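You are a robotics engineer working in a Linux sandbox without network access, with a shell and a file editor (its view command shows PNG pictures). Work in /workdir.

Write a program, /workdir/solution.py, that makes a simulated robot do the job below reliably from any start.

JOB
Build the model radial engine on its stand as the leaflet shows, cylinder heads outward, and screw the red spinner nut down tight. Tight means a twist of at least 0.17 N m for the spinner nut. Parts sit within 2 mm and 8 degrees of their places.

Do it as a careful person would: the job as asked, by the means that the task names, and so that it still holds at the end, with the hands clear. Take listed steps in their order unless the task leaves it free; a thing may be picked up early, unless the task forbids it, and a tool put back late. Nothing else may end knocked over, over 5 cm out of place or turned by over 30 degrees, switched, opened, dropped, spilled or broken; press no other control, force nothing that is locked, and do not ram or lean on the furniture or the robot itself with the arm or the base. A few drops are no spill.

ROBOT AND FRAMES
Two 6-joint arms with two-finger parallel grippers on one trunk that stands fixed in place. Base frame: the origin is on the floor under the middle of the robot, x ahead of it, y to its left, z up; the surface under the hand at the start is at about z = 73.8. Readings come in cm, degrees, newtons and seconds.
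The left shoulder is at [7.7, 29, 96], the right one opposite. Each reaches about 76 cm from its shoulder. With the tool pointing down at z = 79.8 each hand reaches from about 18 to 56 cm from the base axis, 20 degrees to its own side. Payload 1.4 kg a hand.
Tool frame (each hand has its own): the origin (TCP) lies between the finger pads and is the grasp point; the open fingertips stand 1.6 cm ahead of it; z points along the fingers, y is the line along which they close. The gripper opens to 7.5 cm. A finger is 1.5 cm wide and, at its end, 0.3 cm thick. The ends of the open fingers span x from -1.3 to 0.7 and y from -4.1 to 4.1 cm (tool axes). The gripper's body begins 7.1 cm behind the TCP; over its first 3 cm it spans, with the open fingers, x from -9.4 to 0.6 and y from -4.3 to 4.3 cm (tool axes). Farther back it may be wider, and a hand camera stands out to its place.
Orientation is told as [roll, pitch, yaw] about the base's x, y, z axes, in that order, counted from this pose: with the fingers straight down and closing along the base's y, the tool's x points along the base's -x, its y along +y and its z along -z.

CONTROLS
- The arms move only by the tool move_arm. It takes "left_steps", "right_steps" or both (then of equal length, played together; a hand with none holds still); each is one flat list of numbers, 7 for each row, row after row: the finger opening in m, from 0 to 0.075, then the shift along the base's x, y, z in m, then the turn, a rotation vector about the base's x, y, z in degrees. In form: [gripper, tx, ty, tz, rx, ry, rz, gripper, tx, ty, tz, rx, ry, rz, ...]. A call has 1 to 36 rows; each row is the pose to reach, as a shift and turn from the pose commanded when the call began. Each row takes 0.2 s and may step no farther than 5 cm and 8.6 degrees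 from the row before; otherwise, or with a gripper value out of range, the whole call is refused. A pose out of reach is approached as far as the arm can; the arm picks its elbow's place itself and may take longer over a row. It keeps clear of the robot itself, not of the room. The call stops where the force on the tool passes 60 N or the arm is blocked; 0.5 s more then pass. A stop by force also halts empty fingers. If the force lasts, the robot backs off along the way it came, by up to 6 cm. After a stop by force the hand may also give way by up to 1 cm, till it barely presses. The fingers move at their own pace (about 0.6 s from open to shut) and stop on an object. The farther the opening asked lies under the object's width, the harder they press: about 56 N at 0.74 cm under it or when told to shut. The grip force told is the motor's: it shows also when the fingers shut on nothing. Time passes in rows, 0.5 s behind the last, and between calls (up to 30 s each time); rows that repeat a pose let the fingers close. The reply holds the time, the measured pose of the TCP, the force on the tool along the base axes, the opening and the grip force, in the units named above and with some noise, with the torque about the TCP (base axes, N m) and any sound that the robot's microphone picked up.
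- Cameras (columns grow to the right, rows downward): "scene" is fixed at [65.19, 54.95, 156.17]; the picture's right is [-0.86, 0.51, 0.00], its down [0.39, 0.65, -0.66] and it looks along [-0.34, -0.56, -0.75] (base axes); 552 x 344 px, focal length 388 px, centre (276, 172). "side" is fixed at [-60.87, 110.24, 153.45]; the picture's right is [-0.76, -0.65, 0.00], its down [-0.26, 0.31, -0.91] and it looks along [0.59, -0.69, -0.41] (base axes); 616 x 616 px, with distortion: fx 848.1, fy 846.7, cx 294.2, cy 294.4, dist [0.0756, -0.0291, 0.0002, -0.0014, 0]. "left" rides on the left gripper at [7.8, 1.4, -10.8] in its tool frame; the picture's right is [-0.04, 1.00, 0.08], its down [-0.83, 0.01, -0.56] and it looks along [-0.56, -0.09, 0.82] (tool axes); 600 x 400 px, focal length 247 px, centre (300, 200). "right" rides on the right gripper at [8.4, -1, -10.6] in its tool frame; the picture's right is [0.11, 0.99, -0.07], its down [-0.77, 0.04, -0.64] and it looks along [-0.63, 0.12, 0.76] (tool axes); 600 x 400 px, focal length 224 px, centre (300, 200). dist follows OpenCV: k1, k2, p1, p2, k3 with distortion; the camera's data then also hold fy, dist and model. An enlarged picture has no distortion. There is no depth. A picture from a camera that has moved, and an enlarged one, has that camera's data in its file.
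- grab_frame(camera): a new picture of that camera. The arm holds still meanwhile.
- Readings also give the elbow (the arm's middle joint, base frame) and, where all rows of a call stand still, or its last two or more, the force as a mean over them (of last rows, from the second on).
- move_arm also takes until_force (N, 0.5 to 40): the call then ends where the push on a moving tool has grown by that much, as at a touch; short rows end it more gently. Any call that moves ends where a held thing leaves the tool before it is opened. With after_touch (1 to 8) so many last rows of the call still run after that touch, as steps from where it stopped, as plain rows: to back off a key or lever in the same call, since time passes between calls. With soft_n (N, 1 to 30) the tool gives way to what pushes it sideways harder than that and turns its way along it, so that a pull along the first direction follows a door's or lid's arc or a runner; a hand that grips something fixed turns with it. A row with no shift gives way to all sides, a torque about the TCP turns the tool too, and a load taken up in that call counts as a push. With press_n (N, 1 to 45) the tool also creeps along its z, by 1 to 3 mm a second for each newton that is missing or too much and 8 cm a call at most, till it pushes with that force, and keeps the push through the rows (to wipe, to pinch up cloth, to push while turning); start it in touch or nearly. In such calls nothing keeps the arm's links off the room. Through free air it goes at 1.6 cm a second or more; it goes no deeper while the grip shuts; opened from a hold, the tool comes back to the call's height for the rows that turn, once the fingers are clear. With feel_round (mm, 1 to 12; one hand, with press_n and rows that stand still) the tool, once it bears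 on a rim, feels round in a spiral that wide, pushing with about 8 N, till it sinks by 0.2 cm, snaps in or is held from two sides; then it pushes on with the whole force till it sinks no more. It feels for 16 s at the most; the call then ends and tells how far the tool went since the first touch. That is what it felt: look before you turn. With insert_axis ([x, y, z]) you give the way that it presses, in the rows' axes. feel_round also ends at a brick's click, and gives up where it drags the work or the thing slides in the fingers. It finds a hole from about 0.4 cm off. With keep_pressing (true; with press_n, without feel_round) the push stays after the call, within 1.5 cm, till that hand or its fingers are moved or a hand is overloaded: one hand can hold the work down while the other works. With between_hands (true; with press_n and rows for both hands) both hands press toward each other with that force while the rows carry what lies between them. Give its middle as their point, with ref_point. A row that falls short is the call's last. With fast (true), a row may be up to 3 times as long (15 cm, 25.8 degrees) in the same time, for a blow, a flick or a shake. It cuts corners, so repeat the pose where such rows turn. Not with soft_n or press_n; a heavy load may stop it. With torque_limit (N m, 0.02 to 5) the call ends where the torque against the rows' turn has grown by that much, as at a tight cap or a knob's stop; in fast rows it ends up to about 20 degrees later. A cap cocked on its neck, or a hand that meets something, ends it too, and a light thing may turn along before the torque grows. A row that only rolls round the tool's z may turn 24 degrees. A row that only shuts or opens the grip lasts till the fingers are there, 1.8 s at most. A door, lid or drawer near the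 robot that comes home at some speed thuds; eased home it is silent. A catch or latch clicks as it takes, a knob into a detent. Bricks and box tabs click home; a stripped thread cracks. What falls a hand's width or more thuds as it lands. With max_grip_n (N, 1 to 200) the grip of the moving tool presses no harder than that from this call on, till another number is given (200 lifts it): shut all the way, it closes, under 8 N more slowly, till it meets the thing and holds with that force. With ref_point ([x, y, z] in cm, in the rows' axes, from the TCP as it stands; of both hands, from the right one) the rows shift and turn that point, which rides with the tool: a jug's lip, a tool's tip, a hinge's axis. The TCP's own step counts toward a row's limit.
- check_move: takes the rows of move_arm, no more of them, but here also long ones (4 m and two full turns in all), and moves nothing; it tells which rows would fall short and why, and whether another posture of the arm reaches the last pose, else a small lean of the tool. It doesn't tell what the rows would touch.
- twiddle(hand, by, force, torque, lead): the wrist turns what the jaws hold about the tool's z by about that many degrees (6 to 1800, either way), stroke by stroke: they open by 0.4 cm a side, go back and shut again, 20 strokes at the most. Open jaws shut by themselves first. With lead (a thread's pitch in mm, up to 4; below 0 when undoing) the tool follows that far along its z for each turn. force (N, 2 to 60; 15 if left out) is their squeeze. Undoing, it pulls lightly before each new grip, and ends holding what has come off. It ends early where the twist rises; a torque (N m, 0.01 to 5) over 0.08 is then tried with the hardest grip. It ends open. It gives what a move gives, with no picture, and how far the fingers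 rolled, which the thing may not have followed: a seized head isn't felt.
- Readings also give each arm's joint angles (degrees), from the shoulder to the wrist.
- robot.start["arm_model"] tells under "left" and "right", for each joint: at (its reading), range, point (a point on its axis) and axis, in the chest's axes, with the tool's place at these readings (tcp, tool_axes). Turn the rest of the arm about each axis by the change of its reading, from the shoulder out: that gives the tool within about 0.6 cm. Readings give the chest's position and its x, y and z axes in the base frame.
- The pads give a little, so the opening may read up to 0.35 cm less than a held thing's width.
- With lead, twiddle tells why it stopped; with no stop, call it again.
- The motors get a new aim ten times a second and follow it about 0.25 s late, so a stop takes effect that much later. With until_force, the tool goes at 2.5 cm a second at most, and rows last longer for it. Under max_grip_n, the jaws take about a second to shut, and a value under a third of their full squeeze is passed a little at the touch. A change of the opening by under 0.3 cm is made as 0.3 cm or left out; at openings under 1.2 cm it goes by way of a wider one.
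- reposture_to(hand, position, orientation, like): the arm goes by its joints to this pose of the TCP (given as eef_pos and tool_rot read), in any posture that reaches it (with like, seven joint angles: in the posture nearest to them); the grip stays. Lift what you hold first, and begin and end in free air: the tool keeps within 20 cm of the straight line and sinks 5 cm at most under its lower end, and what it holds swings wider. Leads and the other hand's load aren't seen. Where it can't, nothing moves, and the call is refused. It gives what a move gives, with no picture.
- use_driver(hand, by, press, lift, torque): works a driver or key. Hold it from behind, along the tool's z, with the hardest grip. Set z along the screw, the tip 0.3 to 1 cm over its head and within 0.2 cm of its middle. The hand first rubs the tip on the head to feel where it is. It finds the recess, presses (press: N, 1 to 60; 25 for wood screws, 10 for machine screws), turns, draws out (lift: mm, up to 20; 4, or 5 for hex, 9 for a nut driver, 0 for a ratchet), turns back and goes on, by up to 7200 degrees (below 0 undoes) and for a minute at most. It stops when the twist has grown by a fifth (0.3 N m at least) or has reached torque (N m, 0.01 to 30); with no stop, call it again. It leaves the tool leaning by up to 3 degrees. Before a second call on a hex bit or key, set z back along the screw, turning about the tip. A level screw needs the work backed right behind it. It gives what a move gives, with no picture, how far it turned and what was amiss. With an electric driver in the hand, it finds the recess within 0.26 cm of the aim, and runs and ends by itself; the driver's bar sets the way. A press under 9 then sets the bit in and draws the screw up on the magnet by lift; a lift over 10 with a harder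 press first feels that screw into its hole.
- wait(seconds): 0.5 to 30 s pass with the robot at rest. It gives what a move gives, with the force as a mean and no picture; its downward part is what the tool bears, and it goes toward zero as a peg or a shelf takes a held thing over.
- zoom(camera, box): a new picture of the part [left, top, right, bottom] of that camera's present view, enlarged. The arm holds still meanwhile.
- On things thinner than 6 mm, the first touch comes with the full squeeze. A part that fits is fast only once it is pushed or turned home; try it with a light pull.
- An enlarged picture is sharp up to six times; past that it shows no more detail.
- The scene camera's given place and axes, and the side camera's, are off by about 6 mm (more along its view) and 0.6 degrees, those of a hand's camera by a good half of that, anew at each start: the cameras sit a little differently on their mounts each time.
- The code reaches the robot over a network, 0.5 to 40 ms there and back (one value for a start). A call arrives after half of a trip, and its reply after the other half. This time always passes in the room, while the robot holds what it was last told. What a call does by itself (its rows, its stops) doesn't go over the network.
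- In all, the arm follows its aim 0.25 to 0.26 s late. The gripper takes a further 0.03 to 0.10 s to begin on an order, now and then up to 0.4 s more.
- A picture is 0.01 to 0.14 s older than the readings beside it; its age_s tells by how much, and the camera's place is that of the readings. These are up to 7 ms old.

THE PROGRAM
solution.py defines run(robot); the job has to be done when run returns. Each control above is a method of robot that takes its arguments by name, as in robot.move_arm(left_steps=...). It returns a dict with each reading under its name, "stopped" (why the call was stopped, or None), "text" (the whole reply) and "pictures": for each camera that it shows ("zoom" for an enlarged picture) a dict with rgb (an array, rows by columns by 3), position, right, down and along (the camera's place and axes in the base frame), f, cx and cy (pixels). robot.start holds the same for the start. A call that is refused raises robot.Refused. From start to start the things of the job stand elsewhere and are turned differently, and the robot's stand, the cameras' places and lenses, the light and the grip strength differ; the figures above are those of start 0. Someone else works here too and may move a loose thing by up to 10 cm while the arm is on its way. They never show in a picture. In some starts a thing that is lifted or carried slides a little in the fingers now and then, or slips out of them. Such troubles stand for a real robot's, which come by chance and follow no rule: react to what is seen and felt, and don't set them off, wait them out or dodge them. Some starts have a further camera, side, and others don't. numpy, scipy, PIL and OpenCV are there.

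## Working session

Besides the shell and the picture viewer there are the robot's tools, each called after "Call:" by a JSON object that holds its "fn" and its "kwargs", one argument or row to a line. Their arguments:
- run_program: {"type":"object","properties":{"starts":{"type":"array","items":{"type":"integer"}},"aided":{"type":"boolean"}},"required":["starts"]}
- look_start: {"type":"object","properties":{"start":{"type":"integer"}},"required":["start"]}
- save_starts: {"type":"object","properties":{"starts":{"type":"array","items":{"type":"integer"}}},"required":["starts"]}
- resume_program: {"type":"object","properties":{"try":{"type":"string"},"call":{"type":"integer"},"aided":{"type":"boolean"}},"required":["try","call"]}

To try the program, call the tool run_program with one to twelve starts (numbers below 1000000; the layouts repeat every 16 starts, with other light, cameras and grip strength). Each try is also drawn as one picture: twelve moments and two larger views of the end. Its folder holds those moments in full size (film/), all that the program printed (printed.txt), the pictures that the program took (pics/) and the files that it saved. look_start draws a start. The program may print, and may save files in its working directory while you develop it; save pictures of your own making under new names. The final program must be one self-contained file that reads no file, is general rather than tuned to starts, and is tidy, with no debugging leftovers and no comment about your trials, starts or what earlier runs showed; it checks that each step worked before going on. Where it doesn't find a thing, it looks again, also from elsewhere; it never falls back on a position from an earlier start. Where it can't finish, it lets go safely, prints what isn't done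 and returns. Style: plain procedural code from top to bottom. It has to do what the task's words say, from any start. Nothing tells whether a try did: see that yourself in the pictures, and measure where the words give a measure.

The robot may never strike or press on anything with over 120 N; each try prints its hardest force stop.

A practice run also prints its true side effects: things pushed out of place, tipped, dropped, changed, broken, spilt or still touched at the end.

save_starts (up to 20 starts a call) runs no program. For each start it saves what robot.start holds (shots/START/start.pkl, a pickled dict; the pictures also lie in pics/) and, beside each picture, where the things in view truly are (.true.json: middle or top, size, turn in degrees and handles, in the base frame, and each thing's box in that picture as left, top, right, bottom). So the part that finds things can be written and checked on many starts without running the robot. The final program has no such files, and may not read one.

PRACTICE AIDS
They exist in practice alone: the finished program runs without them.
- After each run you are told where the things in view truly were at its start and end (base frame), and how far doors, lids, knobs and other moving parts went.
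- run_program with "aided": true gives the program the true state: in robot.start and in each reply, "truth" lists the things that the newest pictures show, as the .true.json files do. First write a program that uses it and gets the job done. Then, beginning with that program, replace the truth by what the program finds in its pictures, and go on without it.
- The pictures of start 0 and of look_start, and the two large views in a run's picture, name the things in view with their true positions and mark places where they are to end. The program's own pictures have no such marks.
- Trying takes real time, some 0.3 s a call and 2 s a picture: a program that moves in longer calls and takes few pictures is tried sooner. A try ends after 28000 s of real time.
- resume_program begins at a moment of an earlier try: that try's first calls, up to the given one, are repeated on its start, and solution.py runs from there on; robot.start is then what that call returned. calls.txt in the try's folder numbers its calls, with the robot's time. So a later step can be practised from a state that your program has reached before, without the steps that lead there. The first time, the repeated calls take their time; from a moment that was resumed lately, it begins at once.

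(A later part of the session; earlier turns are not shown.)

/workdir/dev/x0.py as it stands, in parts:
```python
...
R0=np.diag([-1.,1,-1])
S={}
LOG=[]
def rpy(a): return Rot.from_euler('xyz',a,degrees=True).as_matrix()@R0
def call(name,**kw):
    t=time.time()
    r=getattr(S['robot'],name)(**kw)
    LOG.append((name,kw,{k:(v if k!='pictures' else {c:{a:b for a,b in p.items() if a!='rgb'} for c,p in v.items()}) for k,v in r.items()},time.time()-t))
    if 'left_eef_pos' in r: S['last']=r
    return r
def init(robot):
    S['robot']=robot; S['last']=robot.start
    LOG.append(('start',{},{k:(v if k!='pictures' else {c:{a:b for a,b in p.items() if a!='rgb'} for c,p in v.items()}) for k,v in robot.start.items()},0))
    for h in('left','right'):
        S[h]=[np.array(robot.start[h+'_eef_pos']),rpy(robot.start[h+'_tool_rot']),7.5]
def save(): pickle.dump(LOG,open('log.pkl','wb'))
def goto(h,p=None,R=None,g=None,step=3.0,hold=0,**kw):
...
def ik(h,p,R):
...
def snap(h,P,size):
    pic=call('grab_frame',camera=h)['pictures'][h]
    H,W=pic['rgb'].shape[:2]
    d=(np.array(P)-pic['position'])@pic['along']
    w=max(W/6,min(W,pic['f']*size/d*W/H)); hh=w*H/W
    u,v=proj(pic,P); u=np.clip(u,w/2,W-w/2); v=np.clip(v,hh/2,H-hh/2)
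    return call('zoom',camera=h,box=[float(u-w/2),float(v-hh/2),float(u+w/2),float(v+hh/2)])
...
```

View /workdir/tmp/m.png

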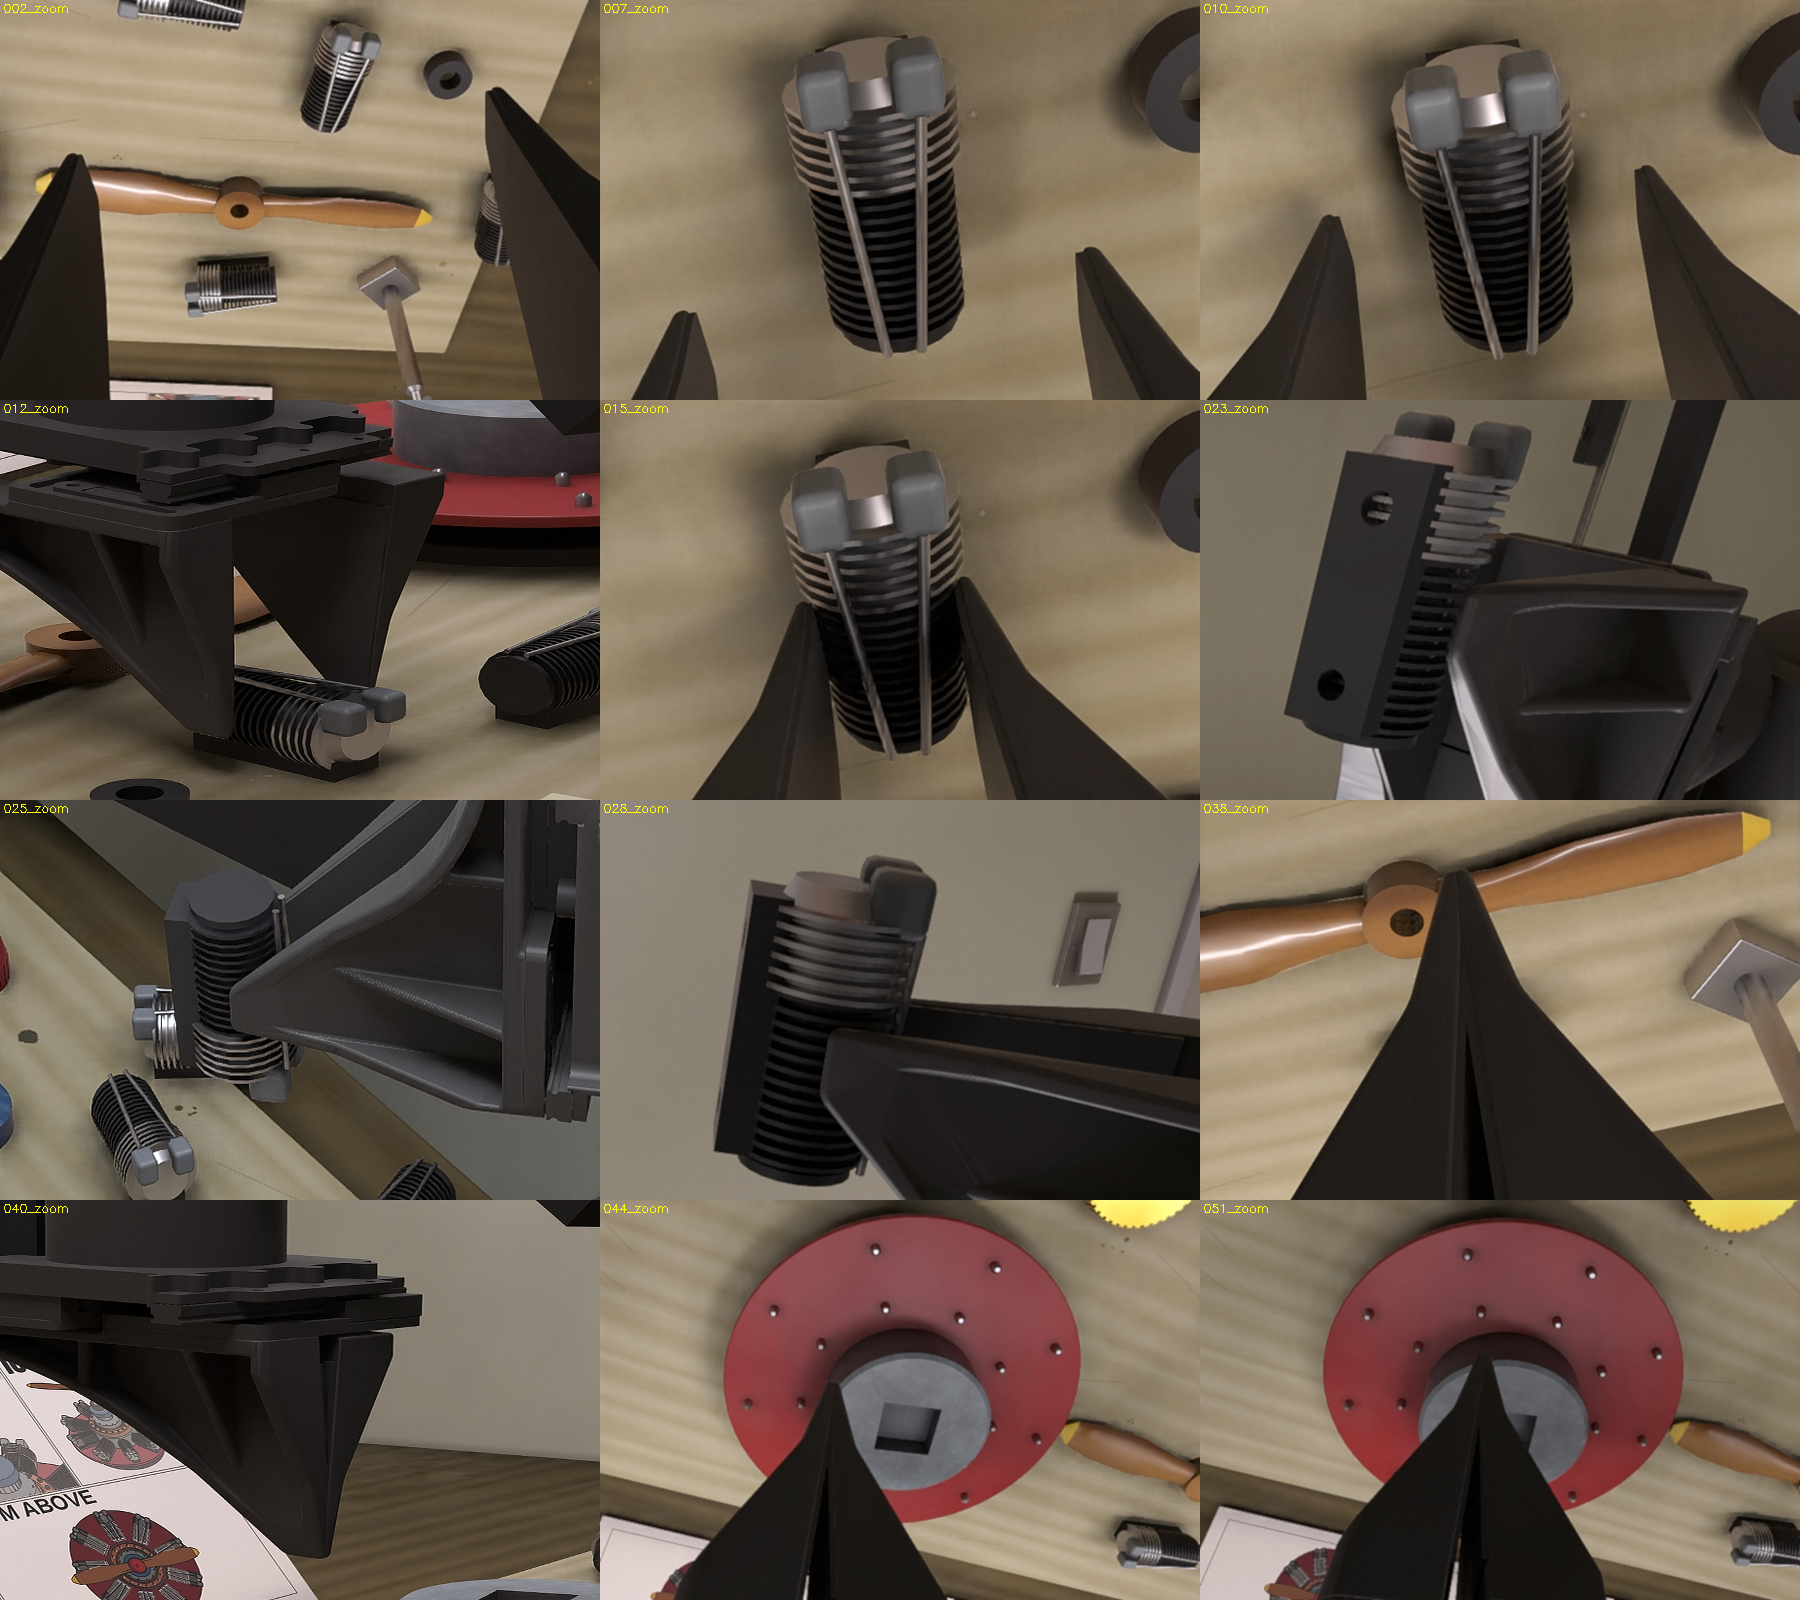

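```bash
cd /workdir; cat >> dev/x0.py <<'E'
def ok(h,p,R):
    q,c=ik(h,p,R)
    return abs(c)<.97 and np.all(q>[-140,-80,10,-84,8,-112]) and np.all(q<[165,110,168,84,172,112])
def alltruth():
    T={}
    for x in range(0,552,138):
        for y in range(0,344,86):
            for t in call('zoom',camera='scene',box=[x,y,x+138,y+86])['truth']: T[(t['name'],tuple(t['centre']))]=t
    for t in S['robot'].start['truth']: T[(t['name'],tuple(t['centre']))]=t
    return list(T.values())
def azR(h,P,yaw,tilt,side=0):
    az=np.degrees(np.arctan2(P[1]-(30 if h=='left' else -30),P[0]-6))
    return Rot.from_euler('zxyz'[0],az,degrees=True).as_matrix()@Rot.from_euler('zxy',[yaw,side,-tilt],degrees=True).as_matrix()@R0
def tag(s): LOG.append(('tag',s,{},0))
PARK={'left':[25,40,100],'right':[25,-40,100]}
E
cat dev/x0.py > solution.py; cat >> solution.py <<'E'
def run(robot):
    init(robot)
    try:
        for h in PARK: goto(h,PARK[h],R0)
        T=alltruth(); pickle.dump(T,open('truth.pkl','wb'))
        print([(t['name'],t['centre'],t['size'],t['yaw']) for t in T if t['name'].split()[-1] not in('cylinder','gear','stand','ring','cover','case','crankshaft')])
        st=[t for t in T if t['name']=='engine stand'][0]; C=np.array(st['centre'])
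        rng=np.random.default_rng(0)
        for cam in('scene','side'):
            tag(st); snap(cam,C,15)
        for h in PARK:
            n=0
            while n<22:
                P=C+[rng.uniform(-3,8),rng.uniform(-6,6),rng.uniform(8,18)]
                R=azR(h,P,rng.uniform(-100,100),rng.uniform(-10,35),rng.uniform(-15,15))
                if not ok(h,P,R): continue
                n+=1
                goto(h,S[h][0]+[0,0,2],azR(h,P,0,10)); goto(h,P,R); tag(st); snap(h,C,20)
            goto(h,PARK[h],R0)
        for t in T:
            P=np.array(t['centre'])
            if t is st or max(t['size'])>25 or not 70<P[2]<85 or abs(P[1])>55: continue
            for cam in('scene','side'):
                tag(t); snap(cam,P,max(t['size'])*.8)
        for h in PARK:
          for t in T:
            P=np.array(t['centre'])
            if t is st or max(t['size'])>25 or not 70<P[2]<85 or abs(P[1])>55 or (P[1]>-5)!=(h=='left'): continue
            for yaw,tilt in((-80,0),(0,0),(0,30),(80,0)):
                Q=np.array([P[0],P[1],max(t['foot_top_z'][1]+4,86.5 if h=='left' else 82)]); R=azR(h,P,yaw,tilt)
                if not ok(h,Q,R): continue
                goto(h,S[h][0]*[1,1,0]+[0,0,90]);goto(h,Q*[1,1,0]+[0,0,90],R); goto(h,Q,R); tag(t); snap(h,P,max(t['size'])*1.1+1)
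          goto(h,PARK[h],R0)
        h='right'
        R=rpy([0,0,st['yaw']+90])
        goto(h,C+[0,0,10],R,0); goto(h,C+[0,0,3.6],R,0,step=1); r=goto(h,g=2.6,hold=2); print(r['right_eef_pos'],r['right_finger_gap'])
        snap('side',C+[0,0,3],10)
        r=goto(h,R=rpy([0,0,st['yaw']+110]),torque_limit=.6); print(r['right_tool_rot'],r['right_torque'],r['stopped'])
        goto(h,g=0);goto(h,C+[0,0,10])
    finally: save()
E
```

```text
(no output)
```

Call:
{"fn": "run_program", "kwargs": {
  "starts": [2],
  "aided": true
}}

```text
start 2: the program ran to its end; ended at 401 s after 540 calls; force stops 0; side effects: none; picture: runs/005_start2/film.png
truly, at the start (base frame, cm): engine stand middle [42.1, -8.2, 77.6], turned -93.0 degrees; model crankshaft middle [56.3, 21.7, 79.5], turned 123.0 degrees; finned cylinder middle [44.3, -46.0, 76.1], turned 150.0 degrees; finned cylinder middle [28.0, -18.7, 76.1], turned 63.0 degrees; finned cylinder middle [51.0, 28.1, 76.1], turned 173.0 degrees; finned cylinder middle [40.2, 19.5, 76.1], turned 158.0 degrees; finned cylinder middle [21.7, -21.3, 76.1], turned -50.0 degrees; finned cylinder middle [53.8, 12.1, 76.1], turned -94.0 degrees; finned cylinder middle [34.9, 13.0, 76.1], turned -112.0 degrees; finned cylinder middle [45.2, -35.4, 76.1], turned -77.0 degrees; finned cylinder middle [26.0, -8.3, 76.1], turned 10.0 degrees; ignition ring middle [37.0, -30.4, 75.1], turned -106.0 degrees; large brass gear middle [29.5, 1.8, 75.3], turned -146.0 degrees; gear cover middle [31.7, -40.9, 75.3], turned 46.0 degrees; small steel gear middle [21.3, -39.8, 75.2], turned 22.0 degrees; nose case middle [30.3, -26.2, 75.3], turned 127.0 degrees
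truly, at the end (base frame, cm): engine stand middle [42.1, -8.2, 77.6], turned -93.0 degrees; model crankshaft middle [51.4, 17.7, 76.2], turned 130.0 degrees; finned cylinder middle [44.3, -46.0, 76.1], turned 150.0 degrees; finned cylinder middle [28.0, -18.7, 76.1], turned 63.0 degrees; finned cylinder middle [51.0, 28.1, 76.1], turned 173.0 degrees; finned cylinder middle [39.1, 20.0, 76.1], turned 166.0 degrees; finned cylinder middle [21.7, -21.3, 76.1], turned -50.0 degrees; finned cylinder middle [53.8, 12.1, 76.1], turned -94.0 degrees; finned cylinder middle [35.2, 14.5, 76.1], turned -118.0 degrees; finned cylinder middle [45.2, -35.4, 76.1], turned -77.0 degrees; finned cylinder middle [26.0, -8.3, 76.1], turned 10.0 degrees; ignition ring middle [37.0, -30.4, 75.1], turned -106.0 degrees; large brass gear middle [29.5, 1.8, 75.3], turned -146.0 degrees; gear cover middle [31.7, -40.9, 75.3], turned 46.0 degrees; small steel gear middle [21.3, -39.8, 75.2], turned 22.0 degrees; nose case middle [30.3, -26.2, 75.3], turned 127.0 degrees
[]
[18.4, -18.46, 111.54] 2.6
[-53.8, 60.1, -171.5] [-0.02, 0.0, 0.0] None
```

```bash
cd /workdir; python3 - <<'E'
import sys; sys.path.insert(0,'/workdir/dev')
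from x0 import *
L=pickle.load(open('/workdir/runs/005_start2/log.pkl','rb'))
C={h:[np.array(L[0][2][h+'_eef_pos']),rpy(L[0][2][h+'_tool_rot'])] for h in PARK}
n=0;k=0
for l in L[1:]:
    r=l[2]
    if l[0]!='tag': n+=1
    if l[0]=='move_arm':
        h=[h for h in PARK if h+'_steps' in l[1]][0]
        row=np.array(l[1][h+'_steps'][-7:])
        C[h]=[C[h][0]+row[1:4]*100,Rot.from_rotvec(row[4:],degrees=True).as_matrix()@C[h][1]]
        e=np.array(r[h+'_eef_pos'])-C[h][0]
        tail=r['text'].split('chest axes')[1].split('\n')[1:]
        if (tail or r['stopped']) and k<8: k+=1; print(n,h,e.round(1),r[h+'_joint angles'],r['stopped'],tail)
print(sum(l[3] for l in L), np.mean([l[3] for l in L if l[0]=='move_arm']),np.mean([l[3] for l in L if l[0]=='zoom']))
E
```

```text
270.90670800209045 0.7043275632931076 0.27260517587467115
```

```bash
cd /workdir; python3 - <<'E'
import sys; sys.path.insert(0,'/workdir/dev')
from x0 import *
L=pickle.load(open('/workdir/runs/005_start2/log.pkl','rb'))
C={h:[np.array(L[0][2][h+'_eef_pos']),rpy(L[0][2][h+'_tool_rot'])] for h in PARK}
n=0;k=0;keys=set(L[1][2]);pe=0
for l in L[1:]:
    r=l[2]
    if l[0]!='tag': n+=1
    if l[0]=='move_arm':
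        h=[h for h in PARK if h+'_steps' in l[1]][0]
        row=np.array(l[1][h+'_steps'][-7:])
        C[h]=[C[h][0]+row[1:4]*100,Rot.from_rotvec(row[4:],degrees=True).as_matrix()@C[h][1]]
        e=np.array(r[h+'_eef_pos'])-C[h][0]
        new={a:r[a] for a in r if a not in keys and 'allow' not in a}
        if (new or np.linalg.norm(e)>pe+2) and k<7: k+=1; print(n,h,e.round(1),r[h+'_joint angles'],ik(h,*C[h])[0].round(),new)
        pe=np.linalg.norm(e)
E
```

```text
27 left [ 0.1 -0.4 -0.3] [53.8, 73.3, 0.0, 16.6, 70.7, 105.4, -58.9] [46. 73. 14. 83. 91.  4.] {'left hand out of reach, approached as far as the arm can': "row 5 (row 5: the arm can't take that pose from this posture; short by 0.1 cm and 3.0 degrees)"}
28 left [ 0.2 -5.3 -4. ] [53.4, 73.6, 0.0, 17.0, 71.3, 105.0, -55.7] [31. 42. 72. 43. 71. 77.] {'left hand out of reach, approached as far as the arm can': "row 1 (row 1: the arm can't take that pose from this posture; short by 0.2 cm and 3.0 degrees)"}
31 left [ 0.  -5.1 -5.9] [54.0, 43.9, 0.0, 81.4, 26.3, 106.2, -117.5] [42. 67. 14. 89. 89. -5.] {'left hand out of reach, approached as far as the arm can': 'row 10 (row 10: joint 6 at its end (1 is at the shoulder); short by 0.1 cm and 5.0 degrees)'}
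32 left [ 3.4 -1.4  1.2] [54.1, 43.9, 0.0, 81.4, 26.3, 106.2, -117.5] [ 54.  49.  66.  46.  97. -69.] {'left hand out of reach, approached as far as the arm can': 'row 1 (row 1: joint 6 at its end (1 is at the shoulder); short by 0.7 cm and 7.0 degrees)'}
35 left [ 3.5 -1.7  1.9] [55.2, 71.4, 0.0, 17.3, 75.3, 109.1, -75.0] [47. 72. 14. 84. 90.  2.] {'left hand out of reach, approached as far as the arm can': "row 7 (row 7: the arm can't take that pose from this posture; short by 0.2 cm and 5.0 degrees)"}
36 left [ 0.  -1.1 -5.8] [55.1, 71.4, 0.0, 17.2, 75.4, 109.1, -74.4] [41. 51. 40. 68. 93. 93.] {'left hand out of reach, approached as far as the arm can': "row 1 (row 1: the arm can't take that pose from this posture; short by 0.6 cm and 7.0 degrees)"}
39 left [-0.4 -0.9 -8.8] [54.0, 48.3, 0.0, 65.3, 46.8, 105.2, -117.1] [45. 64. 14. 92. 90. -0.] {'left hand out of reach, approached as far as the arm can': 'row 7 (row 7: joint 6 at its end (1 is at the shoulder); short by 0.2 cm and 8.0 degrees)'}
```

```bash
cd /workdir; cat > tmp/fk.py <<'E'
import sys; sys.path.insert(0,'/workdir/dev')
from x0 import *
from scipy.optimize import least_squares
L=pickle.load(open('/workdir/runs/005_start2/log.pkl','rb'))
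D=[(1 if h=='left' else -1,np.delete(l[2][h+'_joint angles'],2),l[2][h+'_eef_pos'],rpy(l[2][h+'_tool_rot'])) for l in L if l[0]=='move_arm' for h in PARK if h+'_steps' in l[1]]
def fk(s,q,x):
    bx,by,bz,o,l1,l2,b,l3,l4,off=x
    q=np.radians(q); az=-s*q[0]
    A=Rot.from_euler('z',az).as_matrix()
    d=lambda a:np.array([np.sin(a),0,np.cos(a)])
    th=q[1]+q[2]+q[3]
    W=np.array([bx,by*s,bz])+A@(np.array([o,0,0])+l1*d(q[1])+l2*d(q[1]+q[2]-np.radians(b))+l3*d(th))
    R=A@Rot.from_euler('YXZ',[th,-s*(q[4]-np.pi/2),s*q[5]*-1]).as_matrix()
    return W+R@[off,0,l4],R
def res(x): return np.concatenate([fk(s,q,x)[0]-p for s,q,p,R in D])
x0=[6,30,96,2,26.4,25.22,13.76,7.41,16.62,4.4]
print(res(x0).std(), np.max([Rot.from_matrix(fk(s,q,x0)[1]@R.T).magnitude()*57.3 for s,q,p,R in D]))
r=least_squares(res,x0); print(r.x.round(3),r.fun.std())
E
python3 tmp/fk.py
```

```text
0.022409924053734123 0.17147780948917898
[ 5.994 30.005 95.997  2.005 26.4   25.226 13.766  7.39  16.638  4.401] 0.022044769416241703
```

```bash
cd /workdir; mkdir -p src; cat > src/a_head.py <<'E'
"""Builds the model radial engine on its stand. Lengths are in cm, angles in degrees, poses are 4 x 4 matrices."""
from itertools import product
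from types import SimpleNamespace as Record

import cv2
import numpy as np
from scipy import ndimage
from scipy.spatial import ConvexHull
from scipy.spatial.transform import Rotation


# ---------------------------------------------------------------- geometry

def unit(v):
    v = np.asarray(v, float)
    return v / np.maximum(np.linalg.norm(v, axis=-1, keepdims=True), 1e-12)


def shift(*xyz):
    pose = np.eye(4)
    pose[:3, 3] = np.ravel(xyz)
    return pose


def spin(axis, angle):
    """Turn about the x (0), y (1) or z (2) axis; an array of angles gives an array of poses."""
    angle = np.radians(angle)
    i, j = (axis + 1) % 3, (axis + 2) % 3
    pose = np.tile(np.eye(4), np.shape(angle) + (1, 1))
    pose[..., i, i] = pose[..., j, j] = np.cos(angle)
    pose[..., j, i] = np.sin(angle)
    pose[..., i, j] = -np.sin(angle)
    return pose


def inverse(pose):
    return np.linalg.inv(pose)


def carry(pose, points):
    return np.asarray(points) @ pose[:3, :3].T + pose[:3, 3]


def nudged(pose, step):
    """The pose shifted by step[:3] and turned about its own origin by the rotation vector step[3:]."""
    out = pose.copy()
    out[:3, :3] = cv2.Rodrigues(np.radians(np.asarray(step[3:], float)))[0] @ pose[:3, :3]
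    out[:3, 3] += step[:3]
    return out


def offset(start, end):
    """The step that nudges start onto end."""
    turn = Rotation.from_matrix(end[:3, :3] @ start[:3, :3].T).as_rotvec(degrees=True)
    return np.r_[end[:3, 3] - start[:3, 3], turn]


def length(v):
    return np.linalg.norm(v, axis=-1)


def angle_between(a, b):
    return np.degrees(np.arccos(np.clip(np.sum(unit(a) * unit(b), axis=-1), -1, 1)))


def lean(pose):
    return angle_between(pose[..., :3, 2], (0, 0, 1))


def heading(pose):
    return np.degrees(np.arctan2(pose[1, 0], pose[0, 0]))


# ---------------------------------------------------------------- the arms' kinematics

SIDE = {"left": 1, "right": -1}
OTHER = {"left": "right", "right": "left"}
SHOULDER = {"left": np.array([6, 30, 96.0]), "right": np.array([6, -30, 96.0])}
SHOULDER_OUT, UPPER_ARM, FOREARM, FOREARM_BEND, WRIST = 2.0, 26.4, 25.224, 13.76, 7.4
WRIST_TO_TCP = np.array([4.4, 0, 16.63])
JOINT_LOW = np.array([-148, -88, 14, -88, 2, -118.0])
JOINT_HIGH = np.array([173, 118, 175, 88, 178, 118.0])
POINT_DOWN = np.diag([-1.0, 1, -1, 1])


def links(hand, q):
    """Poses of shoulder, elbow, wrist, wrist's end and tool at the joint angles q."""
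    q, side = np.asarray(q, float), SIDE[hand]
    shoulder = shift(SHOULDER[hand]) @ spin(2, -side * q[..., 0]) @ shift(SHOULDER_OUT, 0, 0) @ spin(1, q[..., 1])
    elbow = shoulder @ shift(0, 0, UPPER_ARM) @ spin(1, q[..., 2] - FOREARM_BEND)
    wrist = elbow @ shift(0, 0, FOREARM) @ spin(1, q[..., 3] + FOREARM_BEND)
    end = wrist @ shift(0, 0, WRIST) @ spin(0, side * (90 - q[..., 4]))
    return shoulder, elbow, wrist, end, end @ spin(2, -side * q[..., 5]) @ shift(WRIST_TO_TCP)


def tool_at(hand, q):
    return links(hand, q)[-1]


def joints_for(hand, pose):
    """Joint angles for tool poses, and how many degrees they keep from their limits (below 0: out of reach)."""
    side, axes = SIDE[hand], pose[..., :3, :3]
    end = pose[..., :3, 3] - axes @ WRIST_TO_TCP - SHOULDER[hand]
    swing = np.degrees(np.arctan2(end[..., 1], end[..., 0]))
    local = spin(2, -swing)[..., :3, :3] @ axes
    pitch = np.arctan2(local[..., 0, 2], local[..., 2, 2]) % (2 * np.pi)
    out = length(end[..., :2]) - SHOULDER_OUT - WRIST * np.sin(pitch)
    up = end[..., 2] - WRIST * np.cos(pitch)
    stretch = (out ** 2 + up ** 2 - UPPER_ARM ** 2 - FOREARM ** 2) / (2 * UPPER_ARM * FOREARM)
    bend = np.arccos(np.clip(stretch, -1, 1))
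    rise = np.degrees(np.arctan2(out, up) - np.arctan2(FOREARM * np.sin(bend), UPPER_ARM + FOREARM * np.cos(bend)))
    elbow = np.degrees(bend) + FOREARM_BEND
    q = np.stack([-side * swing, rise, elbow, np.degrees(pitch) - rise - elbow,
                  90 + side * np.degrees(np.arcsin(np.clip(local[..., 1, 2], -1, 1))),
                  -side * np.degrees(np.arctan2(local[..., 1, 0], local[..., 1, 1]))], -1)
    room = np.minimum(q - JOINT_LOW, JOINT_HIGH - q).min(-1)
    return q, np.minimum(room, 60 * (1 - stretch))
E
cat > dev/x1.py <<'E'
import pickle, time, os, sys
S={}; LOG=[]
def strip(r): return {k:(v if k!='pictures' else {c:{a:b for a,b in p.items() if a!='rgb'} for c,p in v.items()}) for k,v in r.items()}
def call(name,**kw):
    t=time.time(); r=getattr(S['robot'],name)(**kw)
    LOG.append((name,kw,strip(r),time.time()-t)); return r
def rd(r,h):
    T=shift(r[h+'_eef_pos']); T[:3,:3]=Rotation.from_euler('xyz',r[h+'_tool_rot'],degrees=True).as_matrix(); return T@POINT_DOWN
def init(robot):
    S['robot']=robot; LOG.append(('start',{},strip(robot.start),0))
    for h in SIDE: S[h]=[rd(robot.start,h),7.5]
def save(): pickle.dump(LOG,open('log.pkl','wb'))
def tag(s): LOG.append(('tag',s,{},0))
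def send(h,poses,g=None,**kw):
    g=S[h][1] if g is None else g
    for i in range(0,len(poses),36):
        rows=[]
        for T in poses[i:i+36]:
            o=offset(S[h][0],T); rows+=[g/100,*(o[:3]/100),*o[3:]]
        r=call('move_arm',**{h+'_steps':[float(x) for x in rows]},**kw); S[h]=[T,g]; LOG[-1][2]['aim']=T
        if any('reach' in k for k in r) or r['stopped']: print('SHORT',len(LOG),r['stopped'],[(k,r[k]) for k in r if 'reach' in k]); S[h][0]=rd(r,h); break
    return r
def line(h,T=None,g=None,step=3,hold=0,**kw):
    A=S[h][0]; o=offset(A,A if T is None else T); n=int(max(1,np.ceil(length(o[:3])/step),np.ceil(length(o[3:])/7)))
    return send(h,[nudged(A,o*i/n) for i in list(range(1,n+1))+[n]*hold],g,**kw)
def jmove(h,T,g=None):
    a=joints_for(h,S[h][0])[0]; b=joints_for(h,T)[0]
    P=tool_at(h,a+np.linspace(0,1,41)[:,None]*(b-a)); o=np.array([offset(x,y) for x,y in zip(P,P[1:])])
    n=int(np.ceil(40*max(length(o[:,:3]).max()/4,length(o[:,3:]).max()/8,.01)))
    return send(h,list(tool_at(h,a+np.linspace(0,1,n+1)[1:,None]*(b-a))),g)
def snap(h,P,size):
    pic=call('grab_frame',camera=h)['pictures'][h]
    H,W=pic['rgb'].shape[:2]; d=np.array(P)-pic['position']; z=d@pic['along']
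    w=max(W/6,min(W,pic['f']*size/z*W/H)); hh=w*H/W
    u=np.clip(pic['cx']+pic['f']*(d@pic['right'])/z,w/2,W-w/2); v=np.clip(pic['cy']+pic['f']*(d@pic['down'])/z,hh/2,H-hh/2)
    return call('zoom',camera=h,box=[float(u-w/2),float(v-hh/2),float(u+w/2),float(v+hh/2)])
def azT(h,P,yaw,tilt,side=0):
    az=np.degrees(np.arctan2(P[1]-30*SIDE[h],P[0]-6))
    return shift(P)@spin(2,az)@spin(1,-tilt)@spin(0,side)@spin(2,yaw)@POINT_DOWN
PARK={h:shift(25,40*SIDE[h],100)@POINT_DOWN for h in SIDE}
E
cat src/a_head.py dev/x1.py > solution.py; cat >> solution.py <<'E'
def run(robot):
    init(robot)
    try:
        for h in PARK: jmove(h,PARK[h])
        T=list(robot.start['truth'])
        sc=robot.start['pictures']['scene']
        def px(u,v,z):
            d=sc['along']+(u-sc['cx'])/sc['f']*sc['right']+(v-sc['cy'])/sc['f']*sc['down']; return list(sc['position']+d*(z-sc['position'][2])/d[2])
        T+=[dict(name='nut',centre=px(215,108,76),size=[3,3,3]),dict(name='spacer',centre=px(350,271,75),size=[2,2,1]),dict(name='prop',centre=px(286,262,75.2),size=[17,2,1])]
        st=T[0]; C=np.array(st['centre'])
        rng=np.random.default_rng(0)
        for cam in('scene','side'):
            tag(st); snap(cam,C,15 if cam=='scene' else 21)
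        for t in T[1:]:
            for cam in('scene','side'):
                tag(t); snap(cam,t['centre'],max(t['size'])+1.5)
        for h in PARK:
            n=0
            while n<22:
                P=C+[rng.uniform(-3,8),rng.uniform(-6,6),rng.uniform(11,19)]
                G=azT(h,P,rng.uniform(-100,100),rng.uniform(-10,35),rng.uniform(-15,15))
                if joints_for(h,G)[1]<6: continue
                n+=1
                jmove(h,G); tag(st); snap(h,C,20)
            jmove(h,azT(h,C+[0,0,12],10,10)); tag('fr')
            for i in range(40):
                line(h,nudged(azT(h,C+[0,0,12],10,10),rng.normal(size=6)*[1,1,1,2,2,2]*rng.choice([.1,.3,1])),step=rng.choice([.2,1]),hold=rng.choice([0,3]))
            jmove(h,PARK[h])
        for h in PARK:
          for t in T[1:]:
            P=np.array(t['centre'])
            if (P[1]>-5)!=(h=='left'): continue
            for yaw,tilt in((-80,0),(0,0),(0,25),(80,0)):
                Q=np.array([P[0],P[1],88 if h=='left' else 84]); G=azT(h,Q,yaw,tilt)
                if joints_for(h,G)[1]<6: continue
                jmove(h,G); tag(t); snap(h,P,max(t['size'])*1.1+2)
          jmove(h,PARK[h])
        h='right'
        R=spin(2,st['yaw']+90)@POINT_DOWN
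        jmove(h,shift(C+[0,0,10])@R,0); line(h,shift(C+[0,0,3.5])@R,0,step=1); r=line(h,g=2.6,hold=2); print(r['right_eef_pos'],r['right_finger_gap'])
        snap('side',C+[0,0,3],10)
        r=line(h,shift(C+[0,0,3.5])@spin(2,20)@R,torque_limit=.6); print(r['right_tool_rot'],r['right_torque'],r['stopped'])
        line(h,g=0);line(h,shift(C+[0,0,10])@R)
    finally: save()
E
```

```text
(no output)
```

Call:
{"fn": "run_program", "kwargs": {
  "starts": [2],
  "aided": true
}}

```text
start 2: the program ran to its end; ended at 412 s after 502 calls; force stops 0; side effects: none; picture: runs/006_start2/film.png
truly, at the start (base frame, cm): engine stand middle [42.1, -8.2, 77.6], turned -93.0 degrees; model crankshaft middle [56.3, 21.7, 79.5], turned 123.0 degrees; finned cylinder middle [44.3, -46.0, 76.1], turned 150.0 degrees; finned cylinder middle [28.0, -18.7, 76.1], turned 63.0 degrees; finned cylinder middle [51.0, 28.1, 76.1], turned 173.0 degrees; finned cylinder middle [40.2, 19.5, 76.1], turned 158.0 degrees; finned cylinder middle [21.7, -21.3, 76.1], turned -50.0 degrees; finned cylinder middle [53.8, 12.1, 76.1], turned -94.0 degrees; finned cylinder middle [34.9, 13.0, 76.1], turned -112.0 degrees; finned cylinder middle [45.2, -35.4, 76.1], turned -77.0 degrees; finned cylinder middle [26.0, -8.3, 76.1], turned 10.0 degrees; ignition ring middle [37.0, -30.4, 75.1], turned -106.0 degrees; large brass gear middle [29.5, 1.8, 75.3], turned -146.0 degrees; gear cover middle [31.7, -40.9, 75.3], turned 46.0 degrees; small steel gear middle [21.3, -39.8, 75.2], turned 22.0 degrees; nose case middle [30.3, -26.2, 75.3], turned 127.0 degrees
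truly, at the end (base frame, cm): engine stand middle [42.1, -8.2, 77.6], turned -93.0 degrees; model crankshaft middle [56.3, 21.7, 79.5], turned 123.0 degrees; finned cylinder middle [44.3, -46.0, 76.1], turned 150.0 degrees; finned cylinder middle [27.2, -15.7, 76.1], turned 62.0 degrees; finned cylinder middle [51.0, 28.1, 76.1], turned 173.0 degrees; finned cylinder middle [40.2, 19.5, 76.1], turned 158.0 degrees; finned cylinder middle [21.7, -21.3, 76.1], turned -50.0 degrees; finned cylinder middle [53.8, 12.1, 76.1], turned -94.0 degrees; finned cylinder middle [34.9, 13.0, 76.1], turned -112.0 degrees; finned cylinder middle [45.2, -35.4, 76.1], turned -77.0 degrees; finned cylinder middle [26.0, -8.3, 76.1], turned 10.0 degrees; ignition ring middle [37.0, -30.4, 75.1], turned -106.0 degrees; large brass gear middle [29.5, 1.8, 75.3], turned -146.0 degrees; gear cover middle [31.7, -40.9, 75.3], turned 46.0 degrees; small steel gear middle [21.3, -39.8, 75.2], turned 22.0 degrees; nose case middle [30.3, -26.2, 75.3], turned 127.0 degrees
e that pose from this posture; short by 0.4 cm and 0.0 degrees)")]
SHORT 244 None [('left hand out of reach, approached as far as the arm can', 'row 2 (row 2: joint 4 at its end (1 is at the shoulder); short by 0.5 cm and 0.0 degrees)')]
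SHORT 245 None [('left hand out of reach, approached as far as the arm can', 'row 2 (row 2: joint 4 at its end (1 is at the shoulder); short by 0.4 cm and 1.0 degrees)')]
SHORT 246 None [('left hand out of reach, approached as far as the arm can', "row 1 (row 1: the arm can't take that pose from this posture; short by 0.6 cm and 0.0 degrees)")]
SHORT 247 None [('left hand out of reach, approached as far as the arm can', "row 2 (row 2: the arm can't take that pose from this posture; short by 0.4 cm and 0.0 degrees)")]
SHORT 525 None [('right hand out of reach, approached as far as the arm can', "row 2 (row 2: the arm would meet the robot's body; short by 0.1 cm and 8.0 degrees)")]
SHORT 529 None [('right hand out of reach, approached as far as the arm can', "row 11 (row 11: the arm would meet the robot's body; short by 0.4 cm and 10.0 degrees)")]
SHORT 597 None [('right hand out of reach, approached as far as the arm can', "row 20 (row 20: the arm would meet the robot's body; short by 0.1 cm and 5.0 degrees)")]
SHORT 601 None [('right hand out of reach, approached as far as the arm can', "row 2 (row 2: the arm would meet the robot's body; short by 0.2 cm and 10.0 degrees)")]
SHORT 605 None [('right hand out of reach, approached as far as the arm can', "row 1 (row 1: the arm would meet the robot's body; short by 0.2 cm and 8.0 degrees)")]
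SHORT 609 None [('right hand out of reach, approached as far as the arm can', "row 1 (row 1: the arm would meet the robot's body; short by 0.5 cm and 8.0 degrees)")]
SHORT 629 None [('right hand out of reach, approached as far as the arm can', "row 11 (row 11: the arm would meet the robot's body; short by 0.4 cm and 6.0 degrees)")]
SHORT 633 None [('right hand out of reach, approached as far as the arm can', "row 1 (row 1: the arm would meet the robot's body; short by 2.5 cm and 6.0 degrees)")]
SHORT 637 None [('right hand out of reach, approached as far as the arm can', "row 1 (row 1: the arm would meet the robot's body; short by 0.9 cm and 6.0 degrees)")]
SHORT 641 None [('right hand out of reach, approached as far as the arm can', "row 7 (row 7: the arm would meet the robot's body; short by 0.1 cm and 3.0 degrees)")]
[42.01, -7.95, 81.85] 2.19
[1.7, 0.1, 15.4] [-0.01, -0.07, -0.27] None
```

```bash
cd /workdir; cat > dev/ld.py <<'E'
import pickle,json,cv2,numpy as np,glob,os
def load(run):
    d=glob.glob(f'/workdir/runs/{run:03d}_*')[0]
    L=pickle.load(open(d+'/log.pkl','rb')); out=[];n=0;tag=None;last=L[0][2]
    for l in L[1:]:
        if l[0]=='tag': tag=l[1]; continue
        n+=1
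        if 'left_eef_pos' in l[2]: last=l[2]
        out.append(dict(n=n,name=l[0],kw=l[1],r=l[2],tag=tag,last=last,dir=d))
    files=sorted([f for f in glob.glob(d+'/pics/*.png') if '/000_' not in f],key=lambda f:int(os.path.basename(f).split('_')[0]))
    ps=[o for o in out if o['r'].get('pictures')]
    if len(ps)!=len(files): print('count mismatch',len(ps),len(files))
    for o,f in zip(ps,files): o['file']=f
    return L[0][2],out
E
python3 - <<'E'
import sys; sys.path.insert(0,'/workdir/dev')
from ld import *
s,L=load(6)
for o in L:
    for k in o['r']:
        if 'reach' in k and 'body' in o['r'][k]: print(o['r']['right_joint angles'],o['r']['right_eef_pos'])
Z=[o for o in L if o['name']=='zoom']
import itertools
for k,g in itertools.groupby(Z,key=lambda o:(o['tag']['name'],tuple(np.round(o['tag']['centre'][:2]).tolist()))): print(k,[o['kw']['camera'][:2]+os.path.basename(o['file'])[:3] for o in g][:5])
E
```

```text
[28.7, -5.2, 0.0, 142.3, 39.2, 89.9, -0.2] [21.63, -21.43, 84.14]
[39.8, -7.6, 0.0, 145.2, 40.9, 89.6, -58.6] [21.97, -21.43, 84.01]
[-42.7, -4.7, 0.0, 142.8, 42.3, 89.4, 48.0] [21.23, -39.4, 84.12]
[-42.4, -4.9, 0.0, 142.9, 42.1, 89.4, 44.8] [21.09, -39.34, 84.1]
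[-42.4, -4.9, 0.0, 142.9, 42.1, 89.4, 44.8] [21.09, -39.34, 84.1]
[-42.4, -4.9, 0.0, 142.9, 42.1, 89.4, 44.8] [21.09, -39.34, 84.1]
[3.1, -4.5, 0.0, 141.4, 42.7, 89.5, -5.8] [22.87, -29.4, 84.48]
[3.1, -4.5, 0.0, 141.4, 42.7, 89.5, -5.8] [22.86, -29.4, 84.48]
[3.1, -4.5, 0.0, 141.4, 42.7, 89.5, -5.8] [22.86, -29.4, 84.48]
[13.0, -13.0, 0.0, 148.4, 43.9, 89.8, -43.2] [20.93, -29.61, 84.42]
('engine stand', (42.0, -8.0)) ['sc004', 'si006']
('model crankshaft', (56.0, 22.0)) ['sc008', 'si010']
('finned cylinder', (44.0, -46.0)) ['sc012', 'si014']
('finned cylinder', (28.0, -19.0)) ['sc016', 'si018']
('finned cylinder', (51.0, 28.0)) ['sc020', 'si022']
('finned cylinder', (40.0, 20.0)) ['sc024', 'si026']
('finned cylinder', (22.0, -21.0)) ['sc028', 'si030']
('finned cylinder', (54.0, 12.0)) ['sc032', 'si034']
('finned cylinder', (35.0, 13.0)) ['sc036', 'si038']
('finned cylinder', (45.0, -35.0)) ['sc040', 'si042']
('finned cylinder', (26.0, -8.0)) ['sc044', 'si046']
('ignition ring', (37.0, -30.0)) ['sc048', 'si050']
('large brass gear', (30.0, 2.0)) ['sc052', 'si054']
('gear cover', (32.0, -41.0)) ['sc056', 'si058']
('small steel gear', (21.0, -40.0)) ['sc060', 'si062']
('nose case', (30.0, -26.0)) ['sc064', 'si066']
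('nut', (20.0, -29.0)) ['sc068', 'si070']
('spacer', (42.0, 25.0)) ['sc072', 'si074']
('prop', (48.0, 14.0)) ['sc076', 'si078']
('engine stand', (42.0, -8.0)) ['le081', 'le085', 'le088', 'le092', 'le095']
('model crankshaft', (56.0, 22.0)) ['le326']
('finned cylinder', (51.0, 28.0)) ['le329', 'le332', 'le335', 'le339']
('finned cylinder', (40.0, 20.0)) ['le342', 'le345', 'le348', 'le351']
('finned cylinder', (54.0, 12.0)) ['le355']
('finned cylinder', (35.0, 13.0)) ['le358', 'le361', 'le364', 'le367']
('large brass gear', (30.0, 2.0)) ['le371', 'le374', 'le377', 'le380']
('spacer', (42.0, 25.0)) ['le383', 'le386', 'le390', 'le393']
('prop', (48.0, 14.0)) ['le396', 'le399', 'le402', 'le406']
('finned cylinder', (44.0, -46.0)) ['ri410', 'ri413', 'ri416', 'ri419']
('finned cylinder', (28.0, -19.0)) ['ri423', 'ri426', 'ri429', 'ri432']
('finned cylinder', (22.0, -21.0)) ['ri435', 'ri438', 'ri441', 'ri445']
('finned cylinder', (45.0, -35.0)) ['ri448', 'ri451', 'ri454', 'ri457']
('finned cylinder', (26.0, -8.0)) ['ri460', 'ri464', 'ri467', 'ri470']
('ignition ring', (37.0, -30.0)) ['ri473', 'ri476', 'ri479', 'ri482']
('gear cover', (32.0, -41.0)) ['ri486', 'ri489', 'ri492', 'ri495']
('small steel gear', (21.0, -40.0)) ['ri498', 'ri501', 'ri504', 'ri507']
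('nose case', (30.0, -26.0)) ['ri510', 'ri513', 'ri517', 'ri520']
('nut', (20.0, -29.0)) ['ri523', 'ri526', 'ri529', 'ri532', 'si539']
```

```bash
cd /workdir; cat > dev/mz.py <<'E'
#!/usr/bin/env python3
# usage: mz.py run cols cellpx n1 n2 ...  (centre square crops)
import sys,cv2,numpy as np,glob
run,cols,px=int(sys.argv[1]),int(sys.argv[2]),int(sys.argv[3])
ims=[]
for n in sys.argv[4:]:
    im=cv2.imread(glob.glob(f'/workdir/runs/{run:03d}_*/pics/{int(n):03d}_*.png')[0]); H,W=im.shape[:2]
    im=cv2.resize(im[:,(W-H)//2:(W+H)//2],(px,px),interpolation=cv2.INTER_AREA if px<H else cv2.INTER_CUBIC)
    im=(255*(im/255.)**.75).astype('uint8')
    cv2.putText(im,n,(3,12),0,0.4,(0,255,255),1); ims.append(im)
while len(ims)%cols: ims.append(ims[0]*0)
cv2.imwrite('/workdir/tmp/m.png',np.vstack([np.hstack(ims[i:i+cols]) for i in range(0,len(ims),cols)]))
E
chmod +x dev/mz.py; dev/mz.py 6 4 400 6 10 34 48 476 54 374 489 501 513 66 68 526 74 326 8
```

```text
(no output)
```

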